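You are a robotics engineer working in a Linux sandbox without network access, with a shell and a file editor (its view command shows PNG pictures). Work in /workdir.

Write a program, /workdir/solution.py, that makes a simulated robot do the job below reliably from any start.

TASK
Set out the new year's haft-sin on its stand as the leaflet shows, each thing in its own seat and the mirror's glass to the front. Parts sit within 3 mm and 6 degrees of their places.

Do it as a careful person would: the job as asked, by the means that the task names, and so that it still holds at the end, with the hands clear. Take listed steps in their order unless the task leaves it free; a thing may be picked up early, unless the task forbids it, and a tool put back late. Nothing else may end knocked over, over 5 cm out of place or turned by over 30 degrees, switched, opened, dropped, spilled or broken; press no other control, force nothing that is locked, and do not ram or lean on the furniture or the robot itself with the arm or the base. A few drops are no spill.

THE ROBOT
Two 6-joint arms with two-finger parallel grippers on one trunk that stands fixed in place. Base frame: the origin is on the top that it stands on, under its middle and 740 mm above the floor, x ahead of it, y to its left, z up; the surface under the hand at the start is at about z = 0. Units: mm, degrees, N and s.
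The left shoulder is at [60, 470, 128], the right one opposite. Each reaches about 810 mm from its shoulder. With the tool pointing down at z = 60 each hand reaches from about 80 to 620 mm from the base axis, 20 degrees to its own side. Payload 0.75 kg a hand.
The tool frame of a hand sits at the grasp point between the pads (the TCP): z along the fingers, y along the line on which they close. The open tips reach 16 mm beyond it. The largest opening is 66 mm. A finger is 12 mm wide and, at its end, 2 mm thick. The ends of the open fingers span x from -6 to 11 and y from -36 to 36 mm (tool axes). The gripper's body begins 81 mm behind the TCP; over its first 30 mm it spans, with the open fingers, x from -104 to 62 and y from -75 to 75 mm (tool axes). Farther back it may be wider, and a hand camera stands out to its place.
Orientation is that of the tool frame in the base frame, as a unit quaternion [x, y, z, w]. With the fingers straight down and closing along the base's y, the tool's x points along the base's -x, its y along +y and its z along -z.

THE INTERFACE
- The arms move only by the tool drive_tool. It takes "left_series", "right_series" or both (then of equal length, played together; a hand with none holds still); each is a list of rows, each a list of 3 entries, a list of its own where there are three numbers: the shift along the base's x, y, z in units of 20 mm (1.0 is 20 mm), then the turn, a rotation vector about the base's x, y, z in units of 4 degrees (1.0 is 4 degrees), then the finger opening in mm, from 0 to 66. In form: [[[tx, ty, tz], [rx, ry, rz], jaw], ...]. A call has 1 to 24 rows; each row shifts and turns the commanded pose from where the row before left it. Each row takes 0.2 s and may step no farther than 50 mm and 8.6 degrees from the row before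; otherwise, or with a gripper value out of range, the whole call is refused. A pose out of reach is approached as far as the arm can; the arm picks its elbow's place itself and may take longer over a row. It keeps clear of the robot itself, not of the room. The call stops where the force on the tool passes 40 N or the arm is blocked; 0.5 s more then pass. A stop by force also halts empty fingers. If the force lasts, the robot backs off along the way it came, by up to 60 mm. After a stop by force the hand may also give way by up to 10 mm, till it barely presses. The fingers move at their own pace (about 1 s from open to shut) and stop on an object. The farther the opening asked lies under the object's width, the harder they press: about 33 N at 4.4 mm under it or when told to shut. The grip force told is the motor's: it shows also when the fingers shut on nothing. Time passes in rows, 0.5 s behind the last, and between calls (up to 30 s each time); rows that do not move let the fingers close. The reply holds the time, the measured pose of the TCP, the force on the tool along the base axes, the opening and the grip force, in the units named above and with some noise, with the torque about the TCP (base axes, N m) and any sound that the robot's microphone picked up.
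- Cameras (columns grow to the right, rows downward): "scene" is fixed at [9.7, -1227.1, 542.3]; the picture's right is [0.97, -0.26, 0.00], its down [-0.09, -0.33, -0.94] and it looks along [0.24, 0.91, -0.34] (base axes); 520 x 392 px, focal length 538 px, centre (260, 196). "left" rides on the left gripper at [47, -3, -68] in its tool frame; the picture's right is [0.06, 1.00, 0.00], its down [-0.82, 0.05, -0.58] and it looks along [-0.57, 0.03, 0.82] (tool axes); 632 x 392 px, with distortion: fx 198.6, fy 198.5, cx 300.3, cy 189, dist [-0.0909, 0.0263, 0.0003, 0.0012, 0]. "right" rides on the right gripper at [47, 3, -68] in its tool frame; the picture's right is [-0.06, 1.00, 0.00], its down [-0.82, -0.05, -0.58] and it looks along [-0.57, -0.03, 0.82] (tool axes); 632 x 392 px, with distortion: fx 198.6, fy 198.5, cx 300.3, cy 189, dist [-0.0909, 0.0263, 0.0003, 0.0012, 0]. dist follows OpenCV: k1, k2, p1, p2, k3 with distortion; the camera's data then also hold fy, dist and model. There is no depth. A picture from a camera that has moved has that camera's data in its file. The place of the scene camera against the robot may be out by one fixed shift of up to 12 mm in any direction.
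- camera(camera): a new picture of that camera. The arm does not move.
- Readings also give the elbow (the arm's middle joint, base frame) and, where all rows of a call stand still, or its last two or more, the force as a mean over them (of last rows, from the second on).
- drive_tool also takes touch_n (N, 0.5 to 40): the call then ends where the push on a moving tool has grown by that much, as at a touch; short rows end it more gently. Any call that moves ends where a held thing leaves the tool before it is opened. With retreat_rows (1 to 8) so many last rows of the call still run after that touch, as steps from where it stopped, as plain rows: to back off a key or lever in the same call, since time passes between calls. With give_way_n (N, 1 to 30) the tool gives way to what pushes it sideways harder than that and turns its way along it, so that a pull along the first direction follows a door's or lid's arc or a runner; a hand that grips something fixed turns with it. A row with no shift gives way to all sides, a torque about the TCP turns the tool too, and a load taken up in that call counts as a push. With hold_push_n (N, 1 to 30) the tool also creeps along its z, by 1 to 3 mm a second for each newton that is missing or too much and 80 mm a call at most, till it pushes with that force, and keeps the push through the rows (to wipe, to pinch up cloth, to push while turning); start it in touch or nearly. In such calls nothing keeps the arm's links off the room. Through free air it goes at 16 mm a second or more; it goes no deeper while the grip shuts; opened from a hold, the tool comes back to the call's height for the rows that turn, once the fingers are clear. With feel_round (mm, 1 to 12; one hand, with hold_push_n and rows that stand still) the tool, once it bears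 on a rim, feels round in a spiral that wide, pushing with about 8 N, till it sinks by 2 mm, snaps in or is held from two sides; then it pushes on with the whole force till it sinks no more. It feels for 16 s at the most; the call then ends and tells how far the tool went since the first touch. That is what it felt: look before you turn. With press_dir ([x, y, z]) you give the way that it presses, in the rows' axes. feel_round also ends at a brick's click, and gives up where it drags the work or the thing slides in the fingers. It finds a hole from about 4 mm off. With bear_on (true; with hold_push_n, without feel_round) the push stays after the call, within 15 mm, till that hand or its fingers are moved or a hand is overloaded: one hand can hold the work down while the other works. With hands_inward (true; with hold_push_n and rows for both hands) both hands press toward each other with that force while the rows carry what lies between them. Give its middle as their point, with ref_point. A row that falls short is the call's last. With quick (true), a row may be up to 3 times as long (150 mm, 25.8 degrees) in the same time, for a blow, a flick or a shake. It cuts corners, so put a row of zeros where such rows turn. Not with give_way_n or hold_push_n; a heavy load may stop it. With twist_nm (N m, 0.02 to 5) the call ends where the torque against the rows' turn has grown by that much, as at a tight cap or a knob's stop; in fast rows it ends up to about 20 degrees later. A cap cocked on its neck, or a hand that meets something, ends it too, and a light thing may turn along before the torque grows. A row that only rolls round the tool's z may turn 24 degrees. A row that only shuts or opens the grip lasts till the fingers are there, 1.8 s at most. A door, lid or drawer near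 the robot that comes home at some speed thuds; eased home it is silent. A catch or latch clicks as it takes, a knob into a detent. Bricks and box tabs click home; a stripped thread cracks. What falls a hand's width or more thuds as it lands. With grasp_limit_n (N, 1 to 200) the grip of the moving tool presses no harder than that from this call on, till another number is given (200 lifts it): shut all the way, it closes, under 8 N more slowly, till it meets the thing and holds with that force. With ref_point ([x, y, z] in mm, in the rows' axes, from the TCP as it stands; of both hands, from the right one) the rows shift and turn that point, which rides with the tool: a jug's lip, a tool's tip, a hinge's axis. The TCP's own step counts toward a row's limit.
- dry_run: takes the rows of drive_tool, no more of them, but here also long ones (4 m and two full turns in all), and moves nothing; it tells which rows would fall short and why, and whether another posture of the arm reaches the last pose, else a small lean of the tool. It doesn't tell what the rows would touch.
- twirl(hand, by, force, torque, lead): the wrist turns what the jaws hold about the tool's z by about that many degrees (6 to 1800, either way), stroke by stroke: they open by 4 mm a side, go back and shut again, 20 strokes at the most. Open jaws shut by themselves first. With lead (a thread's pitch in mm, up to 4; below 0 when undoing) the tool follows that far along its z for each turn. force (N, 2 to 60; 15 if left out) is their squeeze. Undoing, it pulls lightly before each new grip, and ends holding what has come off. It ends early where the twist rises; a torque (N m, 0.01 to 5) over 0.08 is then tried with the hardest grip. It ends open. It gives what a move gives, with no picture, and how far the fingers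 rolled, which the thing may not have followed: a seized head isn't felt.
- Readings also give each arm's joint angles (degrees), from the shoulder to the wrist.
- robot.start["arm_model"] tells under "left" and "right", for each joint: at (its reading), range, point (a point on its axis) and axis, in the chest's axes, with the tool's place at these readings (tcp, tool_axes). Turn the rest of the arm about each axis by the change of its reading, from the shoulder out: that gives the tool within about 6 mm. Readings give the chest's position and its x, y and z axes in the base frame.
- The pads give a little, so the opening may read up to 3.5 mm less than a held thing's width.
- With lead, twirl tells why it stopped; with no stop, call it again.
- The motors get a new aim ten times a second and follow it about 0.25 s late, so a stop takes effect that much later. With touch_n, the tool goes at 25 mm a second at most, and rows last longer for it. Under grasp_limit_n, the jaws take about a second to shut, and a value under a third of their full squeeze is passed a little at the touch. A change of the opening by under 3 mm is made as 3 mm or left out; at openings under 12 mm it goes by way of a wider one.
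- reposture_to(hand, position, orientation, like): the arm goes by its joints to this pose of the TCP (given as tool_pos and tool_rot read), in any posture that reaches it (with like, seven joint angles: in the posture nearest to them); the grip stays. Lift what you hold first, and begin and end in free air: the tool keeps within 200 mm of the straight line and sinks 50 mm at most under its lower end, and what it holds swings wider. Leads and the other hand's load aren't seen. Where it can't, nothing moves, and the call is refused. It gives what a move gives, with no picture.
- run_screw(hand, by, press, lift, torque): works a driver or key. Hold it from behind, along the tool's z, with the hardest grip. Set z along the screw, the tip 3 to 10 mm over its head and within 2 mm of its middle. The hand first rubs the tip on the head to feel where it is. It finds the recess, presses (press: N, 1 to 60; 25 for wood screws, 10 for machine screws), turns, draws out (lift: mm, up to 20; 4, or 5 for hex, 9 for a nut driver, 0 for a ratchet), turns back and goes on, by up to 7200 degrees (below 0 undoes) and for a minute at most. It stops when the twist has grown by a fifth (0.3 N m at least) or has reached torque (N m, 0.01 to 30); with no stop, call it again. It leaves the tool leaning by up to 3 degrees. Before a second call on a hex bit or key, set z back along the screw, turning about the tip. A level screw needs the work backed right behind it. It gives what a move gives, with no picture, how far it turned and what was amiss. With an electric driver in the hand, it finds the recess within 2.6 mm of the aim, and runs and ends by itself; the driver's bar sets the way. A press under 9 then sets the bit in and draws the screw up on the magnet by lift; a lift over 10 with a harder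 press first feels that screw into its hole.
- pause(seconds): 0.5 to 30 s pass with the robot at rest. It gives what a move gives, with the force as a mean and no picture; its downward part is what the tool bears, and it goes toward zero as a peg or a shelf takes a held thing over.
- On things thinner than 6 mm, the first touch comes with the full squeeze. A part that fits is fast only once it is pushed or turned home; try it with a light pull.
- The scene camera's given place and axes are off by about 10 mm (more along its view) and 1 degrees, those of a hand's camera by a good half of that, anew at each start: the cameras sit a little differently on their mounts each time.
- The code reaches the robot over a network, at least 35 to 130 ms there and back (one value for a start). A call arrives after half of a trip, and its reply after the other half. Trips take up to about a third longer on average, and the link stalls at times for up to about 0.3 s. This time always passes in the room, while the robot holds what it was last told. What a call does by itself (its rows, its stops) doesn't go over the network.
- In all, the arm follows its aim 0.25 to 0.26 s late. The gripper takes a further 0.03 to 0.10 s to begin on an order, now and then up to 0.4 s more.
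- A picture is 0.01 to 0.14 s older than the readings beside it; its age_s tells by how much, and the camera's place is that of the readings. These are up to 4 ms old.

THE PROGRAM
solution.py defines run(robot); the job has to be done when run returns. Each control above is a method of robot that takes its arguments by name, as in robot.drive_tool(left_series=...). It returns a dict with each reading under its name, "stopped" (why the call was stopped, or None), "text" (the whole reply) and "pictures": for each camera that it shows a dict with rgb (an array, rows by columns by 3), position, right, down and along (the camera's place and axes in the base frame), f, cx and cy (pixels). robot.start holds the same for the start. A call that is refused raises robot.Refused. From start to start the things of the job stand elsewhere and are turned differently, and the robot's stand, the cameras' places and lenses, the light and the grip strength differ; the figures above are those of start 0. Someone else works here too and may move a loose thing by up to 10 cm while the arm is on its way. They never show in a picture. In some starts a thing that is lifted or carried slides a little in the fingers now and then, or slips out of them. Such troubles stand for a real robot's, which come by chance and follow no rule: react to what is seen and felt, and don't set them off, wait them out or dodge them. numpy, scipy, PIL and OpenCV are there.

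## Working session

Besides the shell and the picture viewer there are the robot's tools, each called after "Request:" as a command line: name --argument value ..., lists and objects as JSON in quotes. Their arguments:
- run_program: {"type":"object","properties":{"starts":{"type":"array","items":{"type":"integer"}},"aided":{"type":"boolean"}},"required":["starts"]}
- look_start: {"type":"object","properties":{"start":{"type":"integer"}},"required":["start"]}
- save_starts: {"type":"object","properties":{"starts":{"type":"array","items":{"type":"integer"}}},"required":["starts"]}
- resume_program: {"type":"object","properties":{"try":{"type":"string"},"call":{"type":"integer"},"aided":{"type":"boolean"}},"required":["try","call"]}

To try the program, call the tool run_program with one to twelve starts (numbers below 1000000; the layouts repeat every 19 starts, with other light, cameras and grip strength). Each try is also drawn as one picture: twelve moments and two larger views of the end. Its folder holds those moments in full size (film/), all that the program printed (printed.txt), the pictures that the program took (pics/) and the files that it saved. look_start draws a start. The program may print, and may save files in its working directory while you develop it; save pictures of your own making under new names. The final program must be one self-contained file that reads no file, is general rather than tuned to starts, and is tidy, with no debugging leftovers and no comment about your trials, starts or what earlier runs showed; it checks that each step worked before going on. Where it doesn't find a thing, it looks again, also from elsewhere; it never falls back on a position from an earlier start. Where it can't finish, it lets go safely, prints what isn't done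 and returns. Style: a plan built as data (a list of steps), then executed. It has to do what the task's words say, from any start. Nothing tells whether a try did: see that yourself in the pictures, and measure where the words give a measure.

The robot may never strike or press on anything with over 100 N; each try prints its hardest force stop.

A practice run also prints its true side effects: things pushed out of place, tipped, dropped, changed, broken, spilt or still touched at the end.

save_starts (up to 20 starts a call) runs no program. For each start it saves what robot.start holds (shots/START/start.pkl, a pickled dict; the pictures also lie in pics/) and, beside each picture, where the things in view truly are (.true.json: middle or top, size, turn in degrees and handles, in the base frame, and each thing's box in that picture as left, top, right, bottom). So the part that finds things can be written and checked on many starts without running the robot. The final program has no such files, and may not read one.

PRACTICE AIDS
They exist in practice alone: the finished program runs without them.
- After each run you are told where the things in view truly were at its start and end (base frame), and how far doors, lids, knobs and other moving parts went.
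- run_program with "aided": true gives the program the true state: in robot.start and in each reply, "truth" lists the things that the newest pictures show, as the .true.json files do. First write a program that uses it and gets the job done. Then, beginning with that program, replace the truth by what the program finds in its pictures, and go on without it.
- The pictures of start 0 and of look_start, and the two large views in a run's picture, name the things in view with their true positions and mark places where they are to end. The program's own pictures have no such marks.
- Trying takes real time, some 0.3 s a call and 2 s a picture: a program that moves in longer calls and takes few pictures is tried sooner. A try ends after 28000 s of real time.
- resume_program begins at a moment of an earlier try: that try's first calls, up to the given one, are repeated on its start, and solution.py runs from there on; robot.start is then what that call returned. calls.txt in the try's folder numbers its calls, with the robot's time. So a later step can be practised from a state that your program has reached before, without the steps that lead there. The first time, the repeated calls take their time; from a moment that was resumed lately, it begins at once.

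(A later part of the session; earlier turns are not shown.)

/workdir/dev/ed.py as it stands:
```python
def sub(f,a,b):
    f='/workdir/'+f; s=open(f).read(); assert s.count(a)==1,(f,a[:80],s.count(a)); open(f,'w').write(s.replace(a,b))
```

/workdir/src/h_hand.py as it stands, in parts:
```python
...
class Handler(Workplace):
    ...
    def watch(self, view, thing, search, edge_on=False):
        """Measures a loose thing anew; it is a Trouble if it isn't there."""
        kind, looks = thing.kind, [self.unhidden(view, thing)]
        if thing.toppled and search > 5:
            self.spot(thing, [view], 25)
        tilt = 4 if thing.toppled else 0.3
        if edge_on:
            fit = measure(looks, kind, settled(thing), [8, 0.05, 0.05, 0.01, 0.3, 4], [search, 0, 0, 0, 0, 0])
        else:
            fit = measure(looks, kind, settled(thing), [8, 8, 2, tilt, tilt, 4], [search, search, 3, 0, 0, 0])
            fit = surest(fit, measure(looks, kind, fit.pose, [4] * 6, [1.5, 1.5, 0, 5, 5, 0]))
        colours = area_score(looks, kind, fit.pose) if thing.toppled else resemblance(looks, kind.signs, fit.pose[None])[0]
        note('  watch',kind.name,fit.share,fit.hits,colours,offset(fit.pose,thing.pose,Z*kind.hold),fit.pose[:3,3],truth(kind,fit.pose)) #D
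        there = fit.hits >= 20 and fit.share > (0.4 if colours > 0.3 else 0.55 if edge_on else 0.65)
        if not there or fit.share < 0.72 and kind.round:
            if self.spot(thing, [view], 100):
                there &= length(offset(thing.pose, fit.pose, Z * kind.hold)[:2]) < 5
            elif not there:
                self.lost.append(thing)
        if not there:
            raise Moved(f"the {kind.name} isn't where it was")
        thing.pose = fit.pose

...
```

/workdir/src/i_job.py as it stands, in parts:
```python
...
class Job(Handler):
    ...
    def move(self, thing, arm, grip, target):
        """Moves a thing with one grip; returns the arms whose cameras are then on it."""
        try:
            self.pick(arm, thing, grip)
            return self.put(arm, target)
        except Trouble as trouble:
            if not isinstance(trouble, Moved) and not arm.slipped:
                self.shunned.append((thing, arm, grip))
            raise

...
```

```bash
cd /workdir && cat src/g_work.py src/e_see.py
```

```text
# ------------------------------------------------------------- the workplace

# Where the left hand looks the table over from: x, y, heading and lean; the right one mirrors it.
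SURVEY = [(330, 400, 0, -5), (200, 330, -20, -20), (170, 200, -30, -15), (260, 130, 0, -10),
          (360, 110, -10, 5), (430, 150, 10, 10), (440, 330, -20, 8), (420, 470, 10, 5),
          (300, 480, 30, -5)]
OTHER_TOURS = [(20, 45), (-35, -30)]  # the shifts of that round when it has to be made again
TABLE = ((20, 570), (-640, 640))
# What stays behind where some things stood: half depth, half width, top and corner radius.
HOLDERS = {CANDLE: (0, 0, 23, 14), MIRROR: (17, 37, 23), RED_EGG: (0, 0, 12, 18), BLUE_EGG: (0, 0, 12, 18)}


class Workplace:
    """The two arms, and what they have seen of the table."""

    def __init__(self, robot):
        self.arms = [Arm(robot, side) for side in ("left", "right")]
        self.stand, self.things, self.holders, self.surveyed = level_pose(336, 0, 0), [], [], False
        self.vanished = []  # things that are somewhere round where they were last known
        Rec.job=self #D

    def other(self, arm):
        return self.arms[arm is self.arms[0]]

    def nearest(self, place):
        """The arms, the one on the side of a place first."""
        return sorted(self.arms, key=lambda arm: length(arm.linkage.shoulder - place))

    def fixtures(self, floor):
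        """The stand, the furniture and the robot's own trunk, as obstacles; the table comes first."""
        stand = self.stand
        found = [slab(stand, 2000, 2000, floor if self.surveyed else 175),
                 slab(stand, 108, 168, BOARD_TOP), slab(stand, 32, 168, STEP_TOP, at=(76, 0)),
                 post((-10, 0, 0), 60, 50), post((-10, 0, 0), 45, 1000)]
        found += [slab(stand, 0, 0, 40, 20, at=(0, side * CUP_Y)) for side in (1, -1)]
        found += [slab(np.eye(4), 200, 2000, top, at=(200 + x, 0)) for x, top in ((583, 90), (610, 170), (655, 500))]
        for each in self.arms:
            found += [post(each.linkage.shoulder, 100, 25), post(each.linkage.shoulder, 72, 165)]
        return found + self.holders

    def clutter(self, *without, floor=TRAY_TOP):
        """The fixtures and all things but some, as obstacles."""
        return self.fixtures(floor) + [s for thing in self.things if thing not in without for s in slabs_of(thing)]

    def obstacles(self, arm):
        """All that an arm has to keep clear of, the other arm included."""
        other = self.other(arm)
        middles, radii = body_balls(other, other.joints, other.jaw)
        unseen = [post(t.middle, 130, STEP_TOP + t.kind.height) for t in self.vanished if t.kind in self.missing()]
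        return self.clutter(arm.load) + unseen + [
            post(middle, radius + 8, middle[2] + radius + 8, middle[2] - radius - 8)
            for number, (middle, radius) in enumerate(zip(middles, radii)) if radius > 0 or number % 9 == 0]

    def travel(self, arm, goal):
        arm.anchor()
        route = plan_route(arm, goal, self.obstacles(arm), max(arm.opening, arm.jaw))
        follow(arm, route, 22 if arm.load else 32)
        arm.anchor()

    def aside(self, arm):
        return frame((280, 450 * np.sign(arm.linkage.shoulder[1]), 260), pointing(0, 0))

    def park(self, arm):
        if length(arm.tool[:3, 3] - self.aside(arm)[:3, 3]) > 40:
            self.travel(arm, self.aside(arm))

    def tour(self, arm, shift=(0, 0)):
        """Pictures of an arm's half of the table."""
        side, views, arm.jaw = np.sign(arm.linkage.shoulder[1]), [], OPEN
        self.park(self.other(arm))
        for x, y, heading, lean in SURVEY:
            self.travel(arm, frame((x + shift[0], side * (y + shift[1]), 255), pointing(side * heading, lean)))
            views.append(arm.look())
        return views

    def visit(self, place, distances, count):
        """Brings one hand after the other to some viewpoints on a place, and yields it at each."""
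        for arm in self.nearest(place):
            self.park(self.other(arm))
            arm.jaw = OPEN
            for pose in varied(arm, *viewpoints(arm, place, distances, self.obstacles(arm)), count):
                with suppress(NoWay):
                    self.travel(arm, pose)
                    yield arm

    def study_stand(self, arm):
        """Pictures of an arm's half of the table and of the stand, and the stand's rough pose."""
        views = []
        for shift in [(0, 0)] + OTHER_TOURS:
            views += self.tour(arm, shift)
            if (stand := rough_stand(views)) is not None:
                break
        else:
            raise Trouble("the stand isn't to be seen")
        poses = varied(arm, *viewpoints(arm, carry(stand, BOARD_TOP * Z), (250, 300), self.obstacles(arm)), 8)
        for pose, jaw in zip(sorted(poses, key=lambda p: arm.joints_for(p)[5]), itertools.cycle((45, 25, OPEN))):
            arm.jaw = jaw
            self.travel(arm, pose)
            views.append(arm.look())
        arm.jaw = OPEN
        return views, stand

    def survey(self):
        """Calibrates both arms on the stand, and finds the things."""
        for arm in self.arms:
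            arm.reposture(self.aside(arm))
        views, guesses = {}, {}
        of_stand, of_fingers = {arm: [] for arm in self.arms}, {arm: [] for arm in self.arms}
        for arm in self.arms:
            views[arm], guesses[arm] = self.study_stand(arm)
        self.stand = guesses[self.arms[0]]
        for finger_span, stand_span in ((12, 9), (0, 2)):
            for arm in self.arms:
                of_fingers[arm] = [s for view in views[arm][-6:] if (s := sight_fingers(arm, view, finger_span))]
            calibrate(self.arms, self.stand, of_stand, of_fingers)
            for arm in self.arms:
                located = [arm.locate(view) for view in views[arm]]
                guess = self.stand if of_stand[arm] else guesses[arm]
                near = [view for view in located if clearness(view, view.unhidden(), guess[:3, 3]) > 0]
                of_stand[arm] = [s for view in near if (s := sight_stand(view, guess, stand_span))]
            self.stand = calibrate(self.arms, self.stand, of_stand, of_fingers)
        note('sightings',[(len(of_stand[a]),len(of_fingers[a])) for a in self.arms]) #D
        if not all(len(of_stand[arm]) > 2 and of_fingers[arm] for arm in self.arms):
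            raise Trouble("the arms can't be calibrated")
        self.take_stock([arm.locate(view) for arm in self.arms for view in views[arm]])
        self.search_table()
        self.holders = [slab(t.pose, *HOLDERS[t.kind]) for t in self.things if t.kind in HOLDERS]
        self.surveyed = True

    def floor(self, xs, ys):
        """Places on the table, the tray and the stand."""
        places = grid(xs, ys, 4)
        on_step = carry(inverse(self.stand), places)[:, 0] > 44
        places[:, 2] = np.where(self.on_stand(places), np.where(on_step, STEP_TOP, BOARD_TOP), TRAY_TOP / 2)
        return places

    def on_stand(self, places):
        return (abs(carry(inverse(self.stand), places)[..., :2]) < (112, 172)).all(-1)

    def missing(self):
        """The kinds of things that aren't known, once for each thing."""
        return [kind for kind in KINDS for _ in range(kind.count - sum(t.kind is kind for t in self.things))]

    def take_stock(self, views):
        """Takes up the missing things that these views show."""
        places = self.floor(*TABLE)
        looks = [(view, view.unhidden()) for view in views]
        self.things += find_things(looks, self.missing(), places[~self.on_stand(places)], self.things)

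    def search_table(self):
        """Looks the table over again, from other places, while something is missing."""
        for shift in OTHER_TOURS:
            if self.missing():
                views = [view for arm in self.arms for view in self.tour(arm, shift)]
                self.take_stock(views)
                for kind in self.missing():
                    thing = Thing(kind, self.stand)
                    self.things += [thing] * self.spot(thing, views, 700)

    def unhidden(self, view, thing=None, pose=None):
        """A look at a thing (at another pose, maybe) or at the stand: the view, and its uncovered pixels."""
        eye, bodies, distance = view.pose[:3, 3], [], np.inf
        if thing:
            middle = carry(thing.pose if pose is None else pose, Z * thing.kind.height / 2)
            distance = length(middle - eye)
            if not self.on_stand(middle) and self.on_stand(np.linspace(eye, middle)).any():
                bodies.append((STAND, self.stand))
        bodies += [(t.kind.shape, t.pose) for t in self.things if t is not thing and length(t.middle - eye) < distance]
        bodies += [(finger_shape(arm.opening, part), arm.tool) for arm in self.arms for part in FINGER_PARTS
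                   if length(arm.tool - view.tool) > 50]
        return view, view.unhidden(bodies)

    def spot(self, thing, views, span=150):
        """Seeks a thing round where it was, however it lies; tells whether the views show it."""
        kind, others = thing.kind, [t for t in self.things if t is not thing]
        looks = [(view, view.unhidden((t.kind.shape, t.pose) for t in others)) for view in views]
        places = self.floor(*[np.clip((at - span, at + span), *ends) for at, ends in zip(thing.middle, TABLE)])
        found = [] if kind.round else [(0, t.pose) for t in find_things(looks, [kind], places, others)]
        for place in likely_places(looks, kind, places, 3 * kind.round):
            near = [self.unhidden(view, thing, frame(place)) for view, _ in clearest(looks, place + Z * kind.radius, 2)]
            fit = hunt(near, thing, place)
            colours = area_score(near, kind, fit.pose)
            note('  hunt',kind.name,int(fit.merit),fit.share,fit.hits,colours,carry(fit.pose,Z*kind.height/2),fit.pose[:3,2],truth(kind,fit.pose)) #D
            if fit.hits > 20 and fit.share > 0.5 and colours > 0 and all(apart(Thing(kind, fit.pose), t) for t in others):
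                found.append((fit.merit, fit.pose))
        thing.pose = max(found, key=lambda each: each[0], default=(0, thing.pose))[1]
        return bool(found)

    def find_again(self, thing):
        """Looks for a thing from one place after another; it counts as missing till it is seen."""
        self.things.remove(thing)
        self.vanished.append(thing)
        views, place = [], thing.middle * (1, 1, 0) + Z * thing.kind.height / 2
        for arm in self.visit(place, (200, 250), 3):
            views.append(arm.look())
            if len(views) > 1 and self.spot(thing, views):
                self.vanished.remove(thing)
                self.things.append(thing)
                return


# --------------------------------------------------------------- calibration

@dataclass
class Sighting:
    """The stand or the fingers as a view showed them, and how far to trust that."""
    view: View
    seen: np.ndarray
    weight: np.ndarray

    @classmethod
    def of(cls, view, camera, fit, slack):
        doubt = 6 * inverse(fit.information + 1e-4 * np.eye(6)) + np.diag(np.square(np.repeat(slack, 3)))
        return cls(view, inverse(camera) @ fit.pose, np.linalg.cholesky(inverse(doubt)).T)


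def sight_fingers(arm, view, span):
    """Finds the fingertips in a view, within a span of where the arm's camera expects them."""
    eye, shape, pose = arm.eye(), finger_shape(view.jaw, FINGERTIP), np.eye(4)
    close = copy.copy(view)
    close.pose = eye
    looks = [(close, view.inside)]
    for reach, spacing, blur in ((span, 2, 2.5), (3, 1, 1)):
        steps = lattice([reach] * 3 + [0] * 3, spacing)
        pose = ranked(looks, shape, pose, nudged(pose, steps), blur)[0]
    fit = fit_edges(looks, shape, pose, [5, 5, 5, 1, 1, 2], (4, 3, 2, 2))
    note('  fingers',arm.side,fit.hits,fit.share,offset(fit.pose,np.eye(4))) #D
    return Sighting.of(view, eye, fit, (0.8, 0.8)) if fit.share > 0.7 else None


def sight_stand(view, guess, span, things=()):
    """Finds the stand in a view whose direction may be out by some degrees."""
    looks, pose = [(view, view.unhidden((t.kind.shape, t.pose) for t in things))], guess
    for spans, spacings, blur in (([0, 0, 0, span, span, span], 1.2, 3),
                                  ([0, 0, 2 * span, 1.8, 1.8, 1.8], [1, 1, 4, 0.6, 0.6, 0.6], 1.5)):
        steps = nudged(view.pose, lattice(spans, spacings)) @ inverse(view.pose)
        pose = ranked(looks, STAND, pose, steps @ pose, blur)[0]
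    fit = fit_edges(looks, STAND, pose, [15, 15, 15, 4, 4, 4], (6, 5, 4, 3, 3, 2, 2))
    note('  stand',fit.hits,fit.share,offset(fit.pose,guess)) #D
    return Sighting.of(view, view.pose, fit, (0.4, 0.08)) if fit.share > 0.6 and fit.hits > 120 else None


def level_pose(x, y, yaw):
    return frame((x, y, 0), turn(Z, yaw))


def yaw_of(pose):
    return np.degrees(np.arctan2(pose[..., 1, 0] - pose[..., 0, 1], pose[..., 0, 0] + pose[..., 1, 1]))


def calibrate(arms, stand, of_stand, of_fingers):
    """Fits the arms' flaws and the stand's pose to the sightings; returns that pose."""
    def errors(values):
        pose, found = level_pose(*values[:3]), [values[2:3] / 5]
        for arm, flaws in zip(arms, values[3:].reshape(len(arms), -1)):
            found.append(flaws / FLAW_SPREAD)
            eye = arm.eye(flaws)
            for sightings, origin in ((of_stand[arm], pose), (of_fingers[arm], np.eye(4))):
                if sightings:
                    joints = np.array([s.view.joints for s in sightings])
                    tools = arm.tool_at(joints, flaws) if origin is pose else np.eye(4)
                    misses = offset(tools @ eye @ [s.seen for s in sightings], origin)
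                    found.append(([s.weight for s in sightings] @ misses[..., None]).ravel())
        return np.concatenate(found)

    values = np.r_[stand[:2, 3], yaw_of(stand), np.ravel([arm.flaws for arm in arms])]
    for loss in ("soft_l1", "cauchy"):
        values = least_squares(errors, values, loss=loss, f_scale=2.5, max_nfev=20).x
    note('calibrated',values[:3],np.percentile(abs(errors(values)),[50,90,100]),'\n',values[3:].reshape(2,-1)) #D
    for arm, flaws in zip(arms, values[3:].reshape(len(arms), -1)):
        arm.flaws = flaws
    return level_pose(*values[:3])


# ------------------------------------------------------------ finding things

STAND_SIGNS = [("wood", np.vstack([rectangle(-95, 95, -155, 155, 30)[::5], spots((60, 30))])),
               ("not wood", rectangle(-135, 135, -195, 195, 25)[::5])]
AREA_WEIGHT = 0.5  # of a patch of the right colour, against a bit of outline


def resemblance(looks, signs, poses):
    """How well the pictures show the signs' colours for a thing at each pose, from 0 to 1."""
    score = np.ones(len(poses))
    for colour, points in signs:
        world, hits, seen = carry(poses, points), 0, 0.1 * len(points)
        for view, free in looks:
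            pixels, rays = view.project(world), world - view.pose[:3, 3]
            weight = lookup(free, pixels) * (rays[..., 2] ** 2 / (rays ** 2).sum(-1)) ** 2
            alike = np.max([view.like(name, pixels) for name in colour.removeprefix("not ").split(" or ")], 0)
            hits += (alike * weight).sum(1)
            seen += weight.sum(1)
        score *= 1 - hits / seen if colour.startswith("not ") else np.sqrt(hits / seen)
    return score


def grid(xs, ys, spacing):
    x, y = np.meshgrid(np.arange(*xs, spacing), np.arange(*ys, spacing))
    return np.c_[x.ravel(), y.ravel(), np.zeros(x.size)]


def rough_stand(views):
    """The stand's pose as one arm's views show it by its colour, or None."""
    looks = [(view, view.unhidden()) for view in views]
    places = grid((200, 500), (-250, 250), 12)
    poses = frame(places[:, None], turn(Z, np.arange(-16, 17, 4))).reshape(-1, 4, 4)
    score = resemblance(looks, STAND_SIGNS, poses)
    note('rough stand',score.max(),offset(poses[score.argmax()],np.eye(4))) #D
    return poses[score.argmax()] if score.max() > 0.3 else None


def measure(looks, kind, guess, spread, search, hidden=(-np.inf,)):
    """Fits a thing's outline, starting from the best few poses up to `search` from the guess."""
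    shape, pivot, fits = sunk(kind.shape, *hidden), Z * kind.hold, []
    spacing = np.repeat([1.7, np.degrees(4 / max(kind.height, kind.radius))], 3)
    for spun in guess @ frame(rotation=turn(Z, kind.spins)):
        poses = ranked(looks, shape, spun, nudged(spun, lattice(search, spacing), pivot), 1.4)
        for _ in range(max(4 // len(kind.spins), 1)):
            if len(poses):
                fits.append(fit_edges(looks, shape, poses[0], spread, (3, 2, 2), spun, pivot))
                poses = poses[length(offset(poses, poses[0], pivot) / spacing, axis=1) > 1.9]
    return best_of(fits)


def clearest(looks, point, count):
    return sorted(looks, key=lambda look: -clearness(*look, point))[:count]


def area_score(looks, kind, pose):
    return area_scores(looks, kind.shape, pose, pose[None], ORIGIN)[0]


def likely_places(looks, kind, places, count=3):
    """Some places, well apart, where the pictures show a thing's colours."""
    (colours, _), = kind.body
    cores = [ring(0.4 * kind.radius, z, count=4) for z in (kind.radius, kind.height / 2)]
    score = sum(resemblance(looks, [(colours, core)], frame(places)) for core in cores)
    for _ in range(count):
        if score.max(initial=0) > 0.5:
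            best = places[score.argmax()]
            score[length(places - best, axis=1) < 45] = 0
            yield best


def hunt(looks, thing, place):
    """The best fit for a round thing that stands or lies near a place, with its colours counted in."""
    kind, guesses = thing.kind, []
    shape, pivot, reach = kind.shape, Z * kind.height / 2, kind.height / 3 + 12

    def fitted(pose, tilt, search):
        fit = measure(looks, kind, pose, [6, 6, 3, tilt, tilt, 6], search)
        return replace(fit, merit=fit.merit + AREA_WEIGHT * area_score(looks, kind, fit.pose))

    def at_best_height(fit, tilt):
        rays = [view.pose[:3, 3] - carry(fit.pose, pivot) for view, _ in looks]
        poses = [shifted(fit.pose, ray / ray[2] * rise) for ray in rays for rise in range(-16, 41, 8) if rise]
        fits = [fitted(pose, tilt, [3, 3, 3, 0, 0, 0]) for pose in poses if Thing(kind, pose).heights.min() > -4]
        return surest(fit, best_of(fits + [fit]))

    for rest in [*shifted(np.array(kind.rests()), place), thing.pose]:
        near = nudged(rest, lattice([reach, reach, 0, 0, 0, 0], 4))
        areas = area_scores(looks, shape, rest, near, pivot)
        rough = near[areas.argmax()]
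        near = nudged(rough, lattice([5, 5, 3, 0, 0, 0], [1.7, 1.7, 3, 1, 1, 1]))
        edges = edge_scores(looks, shape, rough, near, 1.6)
        guesses.append((edges.max() + AREA_WEIGHT * areas.max(), near[edges.argmax()]))
    guesses = [pose for _, pose in sorted(guesses, key=lambda guess: -guess[0])]
    standing = fitted(max(guesses, key=lambda pose: pose[2, 2] > 0.99), 1, [3, 3, 3, 0, 0, 0])
    lying = sorted((fitted(pose, 4, [1.5, 1.5, 0, 0, 0, 5]) for pose in guesses[:8]), key=lambda fit: -fit.merit)
    lying += [fitted(fit.pose, 4, [3, 3, 1.5, 6, 6, 6]) for fit in lying[:2]]
    return surest(at_best_height(standing, 1), at_best_height(best_of(lying), 4))


def candidates(looks, kind, places):
    """(merit, thing) for the likeliest of these places for a kind of thing."""
    colour, points = kind.signs[0]
    middle = [(0, 0, np.mean(points, 0)[2])]
    poses = frame(places[resemblance(looks, [(colour, middle)], frame(places)) > 0.35])
    score = resemblance(looks, kind.signs, poses)
    for _ in range(kind.count + 2):
        if not (score > 0.15).any():
            return
        best = poses[score.argmax()]
        fit = measure(clearest(looks, carry(best, middle[0]), 3), kind, best, [8, 8, 3, 1, 1, 8], [8, 8, 3, 0, 0, 0])
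        colours = resemblance(looks, kind.signs, fit.pose[None])[0]
        note('    cand',kind.name,fit.pose[:3,3],score.max(),colours,fit.share,fit.hits) #D
        yield max(score.max(), colours) * fit.share, Thing(kind, fit.pose)
        score[length(poses[:, :3, 3] - best[:3, 3], axis=1) < 30] = 0


def clearness(view, free, point):
    """How well a view shows the surroundings of a point."""
    around = point + ring(25, 0, count=8)
    ray = point - view.pose[:3, 3]
    return lookup(free, view.project(around)).mean() ** 2 * -ray[2] / length(ray) ** 2


def apart(a, b):
    """Whether two things can both be where they were seen."""
    room = sum(thing.kind.radius if thing.kind.round else 8 for thing in (a, b))
    return length(a.place[:2] - b.place[:2]) > 0.7 * room


def find_things(looks, wanted, places, others):
    """The things of the wanted kinds (named once for each) that the pictures show."""
    found = [each for kind in dict.fromkeys(wanted) for each in candidates(looks, kind, places)]
    wanted, things = list(wanted), []
    for merit, thing in sorted(found, key=lambda each: -each[0]):
        if merit > 0.15 and thing.kind in wanted and all(apart(thing, t) for t in [*things, *others]):
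            wanted.remove(thing.kind)
            things.append(thing)
            note('  found',thing.kind.name,thing.place,merit) #D
    return things
```

```bash
cd /workdir && cat dev/build.py dev/fake.py dev/fake_top.py dev/steps.py dev/ends.py
```

```text
import glob,sys,re
src=''.join(open(f).read() for f in sorted(glob.glob('/workdir/src/[a-z]_*.py')))
if sys.argv[1]=='final':
    src=''.join(l for l in src.splitlines(True) if not l.rstrip().endswith('#D'))
else:
    src+='\n\n'+open('/workdir/dev/rec.py').read()+open('/workdir/dev/resume.py').read()
    if sys.argv[1]!='dev': src+='\n\n'+open(sys.argv[1]).read()
    src+='\n\nrun=recorded(run)\n'
open('/workdir/solution.py','w').write(src); compile(src,'solution.py','exec'); print(len(src.splitlines()),'lines')
"""kinematic dry run of the planner over the layouts"""
import sys,time,json,glob; sys.path.insert(0,'/workdir/dev')
import lib
from lib import *
KEY={'red egg':'red wooden','blue egg':'blue wooden','candle':'red candle'}
def layout(n):
    T={}
    for f in glob.glob(f'/workdir/shots/{n}/pics/*.true.json'):
        for t in json.load(open(f))['things']: T[(t['name'],*t['centre'][:2])]=t
    T=list(T.values())
    try: T=json.load(open('/workdir/dev/layouts.json'))[str(n)]
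    except Exception: pass
    things=[Thing(k,frame((*t['centre'][:2],max(t['foot_top_z'][0],0)))) for t in T for k in KINDS if KEY.get(k.name,k.name) in t['name'] and 'holder' not in t['name']]
    y0=[t.place[1]+285 for t in things if t.kind is MIRROR][0]
    return things,level_pose(336,y0,0)
class Fake:
    def __init__(s,n):
        s.start=pickle.load(open(f'/workdir/shots/{n}/start.pkl','rb')); s.rows=0
    def pause(s,**k): return s.start
    def camera(s,camera): return s.start
def send(self,commands,jaw=None,still=2,**o):
    self.jaw=self.jaw if jaw is None else min(jaw,OPEN); self.opening=self.jaw if self.jaw else (self.load.kind.width if self.load else W[0])
    self.robot.rows+=len(commands)+still+3
def steer(self,path,still=2,free=True):
    path=np.atleast_2d(path); self.joints=path[-1]; send(self,path)
W=[0]
Arm.send=send; Arm.steer=steer; Arm.look=lambda s: type('V',(),dict(tool=s.tool,joints=s.joints))()
Arm.reposture=lambda s,p:setattr(s,'adrift',False)
def watch(s,v,t,*a,**k): W[0]=t.kind.width; return True
def watch_load(s,arm,v,*a): arm.load.pose=arm.tool@arm.grip; return True
Job.watch=watch; Job.watch_neighbours=lambda *a:None; Job.watch_load=watch_load; Job.look_by_stand=lambda s,a:a.look(); Job.check=lambda *a:True; Job.sits=lambda *a:True; Job.unhidden=lambda *a:None
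Job.press_home=lambda s,arm,w,seat,bottom:(arm.lower(arm.grip[:3,3],bottom),True)[1]
Job.search_table=lambda s:None; Job.survey=lambda s:None
lib.measure=lambda looks,kind,guess,*a,**k:Fit(guess,None,100,1.)
lib.truth=lambda *a:''
log=[]
lib.note=lambda *a:log.append(a)
lib.print=lambda *a:None
if __name__=='__main__':
  for n in map(int,sys.argv[2:]):
      t0=time.time(); R=Fake(n); J=Job(R); J.things,J.stand=layout(n); J.surveyed=True; out=[]; log.clear()
      J.holders=[slab(t.pose,*HOLDERS[t.kind]) for t in J.things if t.kind in HOLDERS]
      for arm in J.arms: arm.joints=arm.joints_for(J.aside(arm))
      nm=len(J.missing())
      try: J.work()
      except Trouble as e: print('GIVE UP',e)
      J.finish(); cur=''
      for l in log:
          if l[0]=='STEP': out.append('  '+l[1][:7]+':'); cur=l[1]
          if l[0]=='choose': out.append('%s%.0f/%.0f>'%(l[2][0],l[3],l[7]))
          if l[0]=='TROUBLE': out.append(' !!%s '%l[1])
          if l[0]=='  route' and l[2]<-.5: out.append(' sp%.0f'%l[2])
          if sys.argv[1] in cur: print(*[("%.2f"%x if isinstance(x,(float,np.floating)) else x) for x in l])
      print(n,'y0',J.stand[1,3],'miss',nm,'undone',16-len(J.done),'%.0fs cpu, %d s sim |'%(time.time()-t0,R.rows*.2),''.join(out),flush=True)
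"""fake_top.py PATTERN seed0 seed1: planner on toppled things"""
from fake import *
import fake
def case(seed,pat):
    rng=np.random.default_rng(seed); n=int(rng.integers(19)); R=Fake(n); J=Job(R); J.things,J.stand=layout(n); J.surveyed=True
    J.holders=[slab(t.pose,*HOLDERS[t.kind]) for t in J.things if t.kind in HOLDERS]
    for arm in J.arms: arm.joints=arm.joints_for(J.aside(arm))
    steps=[s for s in PLAN if re.search(pat,s.name) and s.kind.round and s.kind not in J.missing()]
    if not steps: return
    step=steps[rng.integers(len(steps))]
    for s in PLAN[:PLAN.index(step)]:
        t=J.thing_for(s) or (J.things.append(Thing(s.kind,np.eye(4))) or J.things[-1]); t.pose=J.seat(s).pose; J.done[s.name]=t
    for t in J.things:
        if t not in J.done.values() and t.kind.stands and J.behind_stand(Step('',t.kind,0,0)):
            st=J.stops(t)
            if st: t.pose=st[0].pose
    th=J.thing_for(step); th.home=th.pose; k=th.kind; rests=[r for r in k.rests() if 30<angle_between(r[:3,2],Z)<125]
    for _ in range(200):
        p=th.home[:3,3]*[1,1,0]+np.r_[rng.uniform(-70,70,2),0]; y0=J.stand[1,3]; p[2]=6*(p[0]>205 and abs(p[1]-y0)<380)
        th.pose=shifted(rests[rng.integers(len(rests))],p); b=load_balls(k)
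        if p[0]<545 and clearance(carry(th.pose,b[:,:3])[None],0,J.clutter(th)[1:])[0]>1: break
    ax=th.pose[:3,2]; desc='%d L%d %s (%.0f,%.0f) tilt %.0f head %.0f'%(seed,n,step.name,*th.middle[:2],angle_between(ax,Z),np.degrees(np.arctan2(ax[1],ax[0])))
    log.clear(); t0=time.time(); J.perform(step); out=[]
    for l in log:
        if l[0]=='choose': out.append('%s%.0f/%.0f%s>'%(l[2][0],l[3],l[7],'' if l[5] else 'r' if l[9][2]>.99 else 'b'))
        if l[0]=='TROUBLE': out.append(' !!%s '%str(l[1]).replace('the ','')[:22])
        if l[0]=='  route' and l[2]<-2: out.append(' sp%.0f'%l[2])
        if VERB: print(*[("%.2f"%x if isinstance(x,(float,np.floating)) else x) for x in l])
    print('ok  ' if step.name in J.done else 'FAIL',desc,'%.0fs |'%(time.time()-t0),''.join(out)[:150],flush=True)
VERB=len(sys.argv)<4
for seed in range(int(sys.argv[2]),int(sys.argv[-1])+VERB): case(seed,sys.argv[1])
"""steps.py RUN...: one line a step: seconds, picks, aims, line-ups, lowerings, verdicts"""
import sys,re,glob
for pat in sys.argv[1:]:
  for d in sorted(glob.glob('/workdir/runs/'+pat+'*')):
    t=open(d+'/dbg.txt').read(); parts=re.split(r'(?m)^(?=\d+/\d+ STEP)',t); print('==',d[14:],*re.findall(r'sightings (.*)',t)[:1],len(re.findall(' found ',parts[0])),'found',*re.findall(r'end cpu.*',t))
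    for p in parts[1:]:
        ts=re.findall(r'(?m)^\d+/(\d+)',p); n=lambda w:len(re.findall(' '+w+' ',p))
        ch=re.findall(r'choose .*?(left|right) (\S+) direct.*?lean (\d+)',p)
        ck=re.findall(r'check (\S+) (\d+) (\S+) \[([^\]]*)\] \[([^\]]*)\] ?(.*)',p)
        f=lambda s:','.join('%.1f'%float(x) for x in s.split())
        print(p.split('\n')[0].split('STEP ')[1][:9].ljust(9),p.split('/')[0],'%ds'%(int(ts[-1])-int(ts[0])),'+'.join(c[0][0]+c[2] for c in ch),'a%d l%d d%d c%d k%d'%(n('aim'),n('line'),n('down'),n('caught'),n('check')),*['%s %s [%s] %s'%(c[0],c[2],f(c[4]),c[5]) for c in ck[-1:]],*re.findall(r'((?:TROUBLE|STRUCK|neighbour) .{,60})',p))
    if 'Traceback' in t: print(t[t.index('Traceback'):][-900:])
"""ends.py RUNPAT: true end errors by thing over aided runs"""
import sys,glob; sys.path.insert(0,'/workdir/dev')
from lib import *
E={}
for pat in sys.argv[1:]:
  for d in sorted(glob.glob('/workdir/runs/'+pat+'*')):
    start,L=readlog(d[14:])
    if 'truth' not in start or 'STEP review' not in open(d+'/dbg.txt').read(): continue
    T={}
    for n,kw,o in L[-16:]:
        tr=o.get('truth'); tr=tr.get('things') if isinstance(tr,dict) else tr
        for t in tr or []: T[(t['name'],t['centre'][1]>0 if 'candle' in t['name'] else 0)]=t
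    y0={9:-40,1:110,5:110,10:110,4:60,6:60}.get(int(d.split('start')[1])%19,10)
    for k,t in T.items():
        key=[s for s in PLAN if {'red egg':'red wooden','blue egg':'blue wooden','candle':'red candle'}.get(s.kind.name,s.kind.name) in t['name']]
        if not key or 'holder' in t['name']: continue
        P=[np.add(s.place if not s.base else STEPS[s.base].place,(336,y0,0))[:2] for s in key]
        e=min((np.array(t['centre'][:2])-p for p in P),key=length)
        if length(e)<8: E.setdefault(t['name'],[]).append([*e,t['tilt']])
for k,v in E.items():
    v=np.array(v); print(k.ljust(22),len(v),'mean',v.mean(0),'sd',v.std(0),'max',length(v[:,:2],axis=1).max().round(1),v[:,2].max())
    if 'apple' in k or 'garlic' in k or 'egg' in k: print('    ',' '.join('%.0f,%.0f,t%.0f'%tuple(x) for x in v))
```

```bash
cd /workdir && cat dev/ed.py && python - <<'E'
import sys; sys.path.insert(0,'dev')
from ed import sub
sub('src/h_hand.py',"[8, 0.05, 0.05, 0.01, 0.3, 4], [search, 0, 0, 0, 0, 0])","[8, 0.05, 0.05, 0.01, 0.3, 1], [search, 0, 0, 0, 0, 1.5])")
sub('src/i_job.py',"""    except Trouble as trouble:
        print(f"Giving up""","""    except (Trouble, robot.Refused) as trouble:
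        print(f"Giving up""")
E
python dev/build.py dev && cd dev && (timeout 550 python fake.py XXX 0 1 2 3 4 5 6 7 8 9 > /tmp/f1.txt 2>&1 & timeout 550 python fake.py XXX 10 11 12 13 14 15 16 17 18 > /tmp/f2.txt 2>&1; wait; cut -c1-400 /tmp/f1.txt /tmp/f2.txt)
```

```text
def sub(f,a,b):
    f='/workdir/'+f; s=open(f).read(); assert s.count(a)==1,(f,a[:80],s.count(a)); open(f,'w').write(s.replace(a,b))
2093 lines
0 y0 10.0 miss 1 undone 1 14s cpu, 684 s sim |   left ca:l0/5>  right c:l7/0>r0/5>  left ca:l9/40>  right c:r1/15>  mirror:r7/30>  oleaste: !!not found   sprout :l1/15>  pudding:r7/20>  blue eg:l8/0>r1/0>  red egg:l1/0>  purple :r0/0>  coin bo:l1/10>  yellow :l0/0>  sumac b:r5/25>  garlic:r0/0>  apple:l0/0>  review:  oleaste: !!not found   review:  oleaste: !!not found   review:
1 y0 110.0 miss 1 undone 2 8s cpu, 633 s sim |   blue eg:l9/5>  left ca:l0/0>  right c: !!not found   left ca:l4/30>  mirror:r14/50>  oleaste:r1/15>  sprout :l1/10>  pudding:r9/15>l1/10>  blue eg:r2/5>  red egg:l2/0>  purple :r0/5>  coin bo:l1/0>  yellow :l0/5>  sumac b:l2/15>  garlic:r0/5>  apple:l0/0>  review:  right c: !!not found   review:  right c: !!not found   review:
2 y0 10.0 miss 0 undone 0 9s cpu, 638 s sim |   blue eg:l14/20>  left ca:l0/5>  right c:l8/0>r1/10>  left ca:l9/40>  right c:r1/15>  mirror:r7/30>  oleaste:r1/5>  sprout :l1/15>  pudding:r7/20>  blue eg:r1/0>  red egg:l2/0>  purple :r0/0>  coin bo:l2/15>  yellow :l0/0>  sumac b:l1/15>  garlic:r0/0>  apple:l0/0>  review:
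3 y0 10.0 miss 0 undone 0 20s cpu, 658 s sim |   coin bo:l9/15>  left ca:l0/5>  right c:l9/5>r2/20>  left ca:l9/40>  right c:r1/15>  mirror:r7/30>  oleaste:r1/5>  sprout :l2/10>  pudding:r7/20>  blue eg:l9/30>  red egg:l1/0>  purple :r0/0>  coin bo:r1/0>  yellow :l0/0>  sumac b:r5/25>  garlic:r0/0>  apple:l0/0>  review:
4 y0 60.0 miss 0 undone 0 12s cpu, 682 s sim |   garlic:l11/15>  left ca:l1/15>  right c:l6/30>  left ca:l6/35>  right c:r2/25>  mirror:r10/40>  oleaste:r1/15>  sprout :l1/10>  pudding:r8/10>l1/15>  blue eg:l6/25>  red egg:l1/0>  purple :r0/0>  coin bo:l2/15>  yellow :l0/0>  sumac b:r8/10>l0/5>  garlic:r0/0>  apple:l0/0>  review:
5 y0 110.0 miss 0 undone 0 7s cpu, 599 s sim |   left ca:l1/10>  right c:l3/25>  left ca:l4/30>  right c:r4/30>  mirror:r15/50>  oleaste:r2/15>  sprout :l1/10>  pudding:r8/0>l1/15>  blue eg:l4/15>  red egg:l1/0>  purple :r0/5>  coin bo:l1/0>  yellow :l0/0>  sumac b:l0/5>  garlic:r0/5>  apple:l0/0>  review:
6 y0 60.0 miss 1 undone 1 7s cpu, 650 s sim |   left ca:l3/25>  right c:l6/30>  left ca:l6/35>  right c:r2/25>  mirror:r10/40>  oleaste:r1/15>  sprout :l1/10>  pudding:r9/10>l1/15>  blue eg:l7/25>  red egg:l1/0>  purple :r0/0>  coin bo:l1/0>  yellow :l0/0>  sumac b:l0/5>  garlic:r0/0>  apple: !!not found   review:  apple: !!not found   review:  apple: !!not found   review:
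7 y0 10.0 miss 0 undone 0 9s cpu, 620 s sim |   left ca:l1/15>  right c:r8/35>  left ca:l9/40>  right c:r1/15>  mirror:r7/30>  oleaste:r1/5>  sprout :l1/15>  pudding:r7/20>  blue eg:l8/0>r1/0>  red egg:l1/0>  purple :r0/0>  coin bo:l2/10>  yellow :l0/0>  sumac b:r5/25>  garlic:r0/0>  apple:l0/0>  review:
8 y0 10.0 miss 1 undone 2 10s cpu, 668 s sim |   left ca:l5/30>  right c:l7/0>r0/5>  left ca:l9/40>  right c:r1/15>  mirror:r7/30>  oleaste:r1/5>  sprout :l1/15>  pudding:r7/20>  blue eg:l8/0>r1/0>  red egg:l1/0>  purple :r0/0>  coin bo:l2/10>  yellow : !!not found   sumac b:r5/25>  garlic:r0/0>  review:  yellow : !!not found   review:  yellow : !!not found   review:
9 y0 -40.0 miss 0 undone 0 10s cpu, 681 s sim |   sprout :r11/20>  left ca:l0/10>  right c:l8/15>r0/0>  left ca:r8/35>  right c:r0/10>  mirror:r4/20>  oleaste:r1/5>  sprout :r1/15>  pudding:r4/15>  blue eg:l8/0>r1/0>  red egg:l1/0>  purple :r0/10>  coin bo:l3/20>  yellow :l0/5>  sumac b:r2/15>  garlic:r0/0>  apple:l1/10>  review:
10 y0 110.0 miss 0 undone 0 7s cpu, 588 s sim |   left ca:l0/5>  right c:l3/20>  left ca:l4/30>  right c:r4/30>  mirror:r16/50>  oleaste:r1/15>  sprout :l1/10>  pudding:r8/0>l1/15>  blue eg:l4/15>  red egg:l1/0>  purple :r0/5>  coin bo:l1/0>  yellow :l0/0>  sumac b:l1/15>  garlic:r0/5>  apple:l0/0>  review:
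11 y0 10.0 miss 0 undone 0 14s cpu, 637 s sim |   blue eg:l10/20>  left ca:l5/30>  right c:l7/0>r0/5>  left ca:l9/40>  right c:r1/15>  mirror:r7/30>  oleaste:r1/5>  sprout :l1/15>  pudding:r7/20>  blue eg:r1/0>  red egg:l1/0>  purple :r0/0>  coin bo:l2/10>  yellow :l0/0>  sumac b:r5/25>  garlic:r0/0>  apple:l0/5>  review:
12 y0 10.0 miss 0 undone 0 16s cpu, 661 s sim |   left ca:l5/30>  right c:l7/0>r0/10>  left ca:l10/40>  right c:r1/15>  mirror:r7/30>  oleaste:r1/5>  sprout :l1/15>  pudding:r7/20>  blue eg:l8/0>r1/0>  red egg:l1/0>  purple :r0/0>  coin bo:l2/20>  yellow :l0/0>  sumac b:r5/25>  garlic:r0/0>  apple:l0/0>  review:
13 y0 10.0 miss 0 undone 0 11s cpu, 674 s sim |   garlic:l11/25>  left ca:l1/15>  right c:l7/5>r0/5>  left ca:l9/40>  right c:r1/15>  mirror:r7/30>  oleaste:r1/5>  sprout :l1/15>  pudding:l6/25>  blue eg:l9/0>r2/5>  red egg:l1/0>  purple :r0/0>  coin bo:l2/10>  yellow :l0/0>  sumac b:r6/30>  garlic:r0/0>  apple:l0/0>  review:
14 y0 10.0 miss 0 undone 0 18s cpu, 658 s sim |   apple:l8/15>  left ca:l0/5>  right c:r6/25>  left ca:l9/40>  right c:r1/15>  mirror:r7/30>  oleaste:r1/5>  sprout :l1/15>  pudding:r7/20>  blue eg:l9/10>r1/0>  red egg:l1/0>  purple :r0/0>  coin bo:l2/10>  yellow :l0/0>  sumac b:r5/25>  garlic:r0/0>  apple:l0/0>  review:
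15 y0 10.0 miss 0 undone 0 17s cpu, 644 s sim |   blue eg:l10/10>  left ca:l0/10>  right c:l8/10>r0/5>  left ca:l9/40>  right c:r1/15>  mirror:r7/30>  oleaste:r1/5>  sprout :l1/15>  pudding:r7/20>  blue eg:r2/5>  red egg:l2/0>  purple :r0/0>  coin bo:l2/15>  yellow :l0/0>  sumac b:r5/25>  garlic:r0/0>  apple:l2/20>  review:
16 y0 10.0 miss 2 undone 2 15s cpu, 602 s sim |   left ca:l1/20>  right c:l8/35>  left ca:l9/40>  right c:r1/15>  mirror:r7/30>  oleaste: !!not found   sprout :r1/15>  pudding:r7/20>  blue eg:l8/0>r1/0>  red egg:l1/0>  purple :r0/0>  coin bo:l1/5>  yellow :l0/0>  sumac b:r5/25>  garlic:r0/0>  apple: !!not found   review:  oleaste: !!not found   apple: !!not found   review:  oleaste: !!not found   
17 y0 10.0 miss 0 undone 0 10s cpu, 626 s sim |   blue eg:l9/15>  left ca:l6/30>  right c:l8/5>r1/10>  left ca:l9/40>  right c:r1/15>  mirror:r7/30>  oleaste:r1/5>  sprout :l1/15>  pudding:r7/20>  blue eg:r1/0>  red egg:l1/0>  purple :r0/0>  coin bo:l2/10>  yellow :l0/0>  sumac b:l3/20>  garlic:r0/0>  apple:l0/0>  review:
18 y0 10.0 miss 0 undone 0 8s cpu, 603 s sim |   blue eg:l9/15>  left ca:l1/15>  right c:r5/30>  left ca:l10/40>  right c:r1/15>  mirror:r7/30>  oleaste:r1/5>  sprout :l1/15>  pudding:r7/20>  blue eg:r1/0>  red egg:l1/0>  purple :r0/0>  coin bo:l2/10>  yellow :l0/0>  sumac b:r5/25>  garlic:r0/0>  apple:l0/0>  review:
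```

Request:
run_program --starts '[35,54,38,39]' --aided true

```text
start 35: the program ran to its end; ended at 940 s after 507 calls; force stops 0; side effects: none; picture: runs/032_start35/film.png
truly, at the start (base frame, mm): white sumac bowl middle [279.0, -308.0, 27.0], turned 174.0 degrees; small yellow bowl middle [343.0, 253.0, 23.0], turned -23.0 degrees; blue coin bowl middle [361.0, 366.0, 25.0], turned 83.0 degrees; small purple bowl middle [155.0, -58.0, 17.0], turned 46.0 degrees; pink pudding bowl middle [367.0, -414.0, 17.0], turned -54.0 degrees; teal sprout bowl middle [148.0, 89.0, 31.0], turned -163.0 degrees; green oleaster bowl middle [77.0, -178.0, 21.0], turned 100.0 degrees; small red apple middle [80.0, 208.0, 20.0], turned 62.0 degrees; garlic bulb middle [327.0, -214.0, 26.0], turned -113.0 degrees; red wooden egg middle [504.0, 233.0, 30.0], turned 136.0 degrees; blue wooden egg middle [256.0, 242.0, 30.0], turned 97.0 degrees; arched mirror middle [505.0, -275.0, 81.0], turned -90.0 degrees; brass candlestick middle [524.0, 130.0, 40.0], turned 52.0 degrees; red candle middle [510.0, -65.0, 49.0], turned -90.0 degrees; brass candlestick middle [529.0, 68.0, 40.0], turned -49.0 degrees; red candle middle [510.0, -135.0, 49.0], turned -90.0 degrees
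truly, at the end (base frame, mm): white sumac bowl middle [262.0, 124.0, 36.0], turned -105.0 degrees; small yellow bowl middle [262.0, 48.0, 32.0], turned -45.0 degrees; blue coin bowl middle [262.0, -28.0, 34.0], turned -12.0 degrees; small purple bowl middle [263.0, -103.0, 32.0], turned -15.0 degrees; pink pudding bowl middle [333.0, 87.0, 32.0], turned 43.0 degrees; teal sprout bowl middle [332.0, 11.0, 46.0], turned -129.0 degrees; green oleaster bowl middle [331.0, -67.0, 36.0], turned 156.0 degrees; small red apple middle [264.0, 47.0, 46.0], turned 80.0 degrees; garlic bulb middle [263.0, -103.0, 47.0], turned -98.0 degrees; red wooden egg middle [336.0, 152.0, 53.0], turned 119.0 degrees; blue wooden egg middle [336.0, -132.0, 53.0], turned 50.0 degrees; arched mirror middle [412.0, 10.0, 102.0], turned -91.0 degrees; brass candlestick middle [413.0, 132.0, 67.0], turned 44.0 degrees; red candle middle [413.0, 132.0, 127.0], turned -109.0 degrees; brass candlestick middle [411.0, -112.0, 67.0], turned -50.0 degrees; red candle middle [411.0, -111.0, 127.0], turned -82.0 degrees
The haft-sin is set out.

start 54: the program ran to its end; ended at 1706 s after 946 calls; force stops 0; side effects: none; picture: runs/032_start54/film.png
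truly, at the start (base frame, mm): white sumac bowl middle [279.0, -308.0, 27.0], turned 174.0 degrees; small yellow bowl middle [343.0, 253.0, 23.0], turned -23.0 degrees; blue coin bowl middle [361.0, 366.0, 25.0], turned 83.0 degrees; small purple bowl middle [155.0, -58.0, 17.0], turned 46.0 degrees; pink pudding bowl middle [367.0, -414.0, 17.0], turned -54.0 degrees; teal sprout bowl middle [148.0, 89.0, 31.0], turned -163.0 degrees; green oleaster bowl middle [77.0, -178.0, 21.0], turned 100.0 degrees; small red apple middle [80.0, 208.0, 20.0], turned 62.0 degrees; garlic bulb middle [327.0, -214.0, 26.0], turned -113.0 degrees; red wooden egg middle [504.0, 233.0, 30.0], turned 136.0 degrees; blue wooden egg middle [256.0, 242.0, 30.0], turned 97.0 degrees; arched mirror middle [505.0, -275.0, 81.0], turned -90.0 degrees; brass candlestick middle [524.0, 130.0, 40.0], turned 52.0 degrees; red candle middle [510.0, -65.0, 49.0], turned -90.0 degrees; brass candlestick middle [529.0, 68.0, 40.0], turned -49.0 degrees; red candle middle [510.0, -135.0, 49.0], turned -90.0 degrees
truly, at the end (base frame, mm): white sumac bowl middle [262.0, 124.0, 36.0], turned -115.0 degrees; small yellow bowl middle [262.0, 49.0, 32.0], turned -46.0 degrees; blue coin bowl middle [133.0, -18.0, 19.0], turned 50.0 degrees; small purple bowl middle [261.0, -103.0, 32.0], turned -12.0 degrees; pink pudding bowl middle [332.0, 85.0, 32.0], turned 46.0 degrees; teal sprout bowl middle [332.0, 9.0, 46.0], turned -128.0 degrees; green oleaster bowl middle [90.0, -105.0, 21.0], turned 159.0 degrees; small red apple middle [263.0, 48.0, 46.0], turned 77.0 degrees; garlic bulb middle [261.0, -104.0, 47.0], turned -102.0 degrees; red wooden egg middle [336.0, 152.0, 53.0], turned 39.0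 degrees; blue wooden egg middle [112.0, 70.0, 24.0], turned -37.0 degrees; arched mirror middle [412.0, 11.0, 102.0], turned -90.0 degrees; brass candlestick middle [413.0, 132.0, 67.0], turned 49.0 degrees; red candle middle [413.0, 132.0, 127.0], turned -95.0 degrees; brass candlestick middle [413.0, -112.0, 67.0], turned -48.0 degrees; red candle middle [413.0, -112.0, 127.0], turned -78.0 degrees
blue egg: right arm: the blue egg has slipped out
garlic: the garlic doesn't sit right
garlic: neither hand has room for it
garlic: neither hand has room for it
garlic: neither hand has room for it
Not done: oleaster bowl, blue egg, coin bowl, garlic

start 38: the program ran to its end; ended at 1004 s after 562 calls; force stops 0; side effects: none; picture: runs/032_start38/film.png
truly, at the start (base frame, mm): white sumac bowl middle [482.0, -409.0, 21.0], turned 33.0 degrees; small yellow bowl middle [271.0, 346.0, 23.0], turned -84.0 degrees; blue coin bowl middle [383.0, 367.0, 25.0], turned -141.0 degrees; small purple bowl middle [228.0, -321.0, 23.0], turned 35.0 degrees; pink pudding bowl middle [438.0, -294.0, 23.0], turned 80.0 degrees; teal sprout bowl middle [75.0, 126.0, 31.0], turned -129.0 degrees; green oleaster bowl middle [78.0, -95.0, 21.0], turned 132.0 degrees; small red apple middle [350.0, 235.0, 26.0], turned -90.0 degrees; garlic bulb middle [340.0, -201.0, 26.0], turned 34.0 degrees; red wooden egg middle [470.0, 325.0, 33.0], turned -90.0 degrees; blue wooden egg middle [440.0, 245.0, 33.0], turned -90.0 degrees; arched mirror middle [505.0, -275.0, 81.0], turned -90.0 degrees; brass candlestick middle [260.0, 270.0, 40.0], turned 117.0 degrees; red candle middle [510.0, -65.0, 49.0], turned -90.0 degrees; brass candlestick middle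 [493.0, 271.0, 40.0], turned -91.0 degrees; red candle middle [510.0, -135.0, 49.0], turned -90.0 degrees
truly, at the end (base frame, mm): white sumac bowl middle [262.0, 125.0, 36.0], turned 46.0 degrees; small yellow bowl middle [263.0, 47.0, 32.0], turned -96.0 degrees; blue coin bowl middle [263.0, -27.0, 34.0], turned -141.0 degrees; small purple bowl middle [261.0, -105.0, 32.0], turned 15.0 degrees; pink pudding bowl middle [331.0, 86.0, 32.0], turned 91.0 degrees; teal sprout bowl middle [332.0, 9.0, 46.0], turned -65.0 degrees; green oleaster bowl middle [333.0, -66.0, 36.0], turned -177.0 degrees; small red apple middle [261.0, 48.0, 46.0], turned -120.0 degrees; garlic bulb middle [262.0, -105.0, 47.0], turned 7.0 degrees; red wooden egg middle [336.0, 152.0, 53.0], turned -124.0 degrees; blue wooden egg middle [336.0, -132.0, 53.0], turned -155.0 degrees; arched mirror middle [413.0, 10.0, 102.0], turned -90.0 degrees; brass candlestick middle [412.0, -112.0, 67.0], turned 50.0 degrees; red candle middle [411.0, 133.0, 127.0], turned -113.0 degrees; brass candlestick middle [412.0, 133.0, 67.0], turned -119.0 degrees
The haft-sin is set out.

start 39: the program ran to its end; ended at 1023 s after 574 calls; force stops 0; side effects: none; picture: runs/032_start39/film.png
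truly, at the start (base frame, mm): white sumac bowl middle [137.0, -113.0, 21.0], turned -33.0 degrees; small yellow bowl middle [134.0, 339.0, 17.0], turned -120.0 degrees; blue coin bowl middle [399.0, 420.0, 25.0], turned -115.0 degrees; small purple bowl middle [143.0, -294.0, 17.0], turned 154.0 degrees; pink pudding bowl middle [422.0, -248.0, 23.0], turned -175.0 degrees; teal sprout bowl middle [243.0, 340.0, 37.0], turned 58.0 degrees; green oleaster bowl middle [280.0, -127.0, 27.0], turned 137.0 degrees; small red apple middle [508.0, 410.0, 26.0], turned 113.0 degrees; garlic bulb middle [435.0, -112.0, 26.0], turned -90.0 degrees; red wooden egg middle [351.0, 548.0, 24.0], turned 155.0 degrees; blue wooden egg middle [513.0, 268.0, 30.0], turned 124.0 degrees; arched mirror middle [505.0, -175.0, 81.0], turned -90.0 degrees; brass candlestick middle [510.0, 348.0, 40.0], turned 8.0 degrees; red candle middle [510.0, 35.0, 49.0], turned -90.0 degrees; brass candlestick middle [180.0, 55.0, 34.0], turned 173.0 degrees; red candle middle [510.0, -35.0, 49.0], turned -90.0 degrees
truly, at the end (base frame, mm): white sumac bowl middle [263.0, 223.0, 36.0], turned 10.0 degrees; small yellow bowl middle [261.0, 148.0, 32.0], turned -129.0 degrees; blue coin bowl middle [262.0, 72.0, 34.0], turned 113.0 degrees; small purple bowl middle [262.0, -5.0, 32.0], turned 124.0 degrees; pink pudding bowl middle [331.0, 187.0, 32.0], turned -90.0 degrees; teal sprout bowl middle [332.0, 110.0, 46.0], turned -44.0 degrees; green oleaster bowl middle [333.0, 34.0, 36.0], turned 126.0 degrees; small red apple middle [262.0, 149.0, 46.0], turned 81.0 degrees; garlic bulb middle [262.0, -6.0, 47.0], turned -62.0 degrees; red wooden egg middle [336.0, 252.0, 53.0], turned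 162.0 degrees; blue wooden egg middle [336.0, -32.0, 53.0], turned -18.0 degrees; arched mirror middle [412.0, 111.0, 102.0], turned -91.0 degrees; brass candlestick middle [413.0, 231.0, 67.0], turned 26.0 degrees; red candle middle [413.0, 231.0, 127.0], turned -83.0 degrees; brass candlestick middle [412.0, -12.0, 67.0], turned 157.0 degrees; red candle middle [412.0, -12.0, 127.0], turned -101.0 degrees
oleaster bowl: the oleaster bowl isn't where it was
The haft-sin is set out.
```

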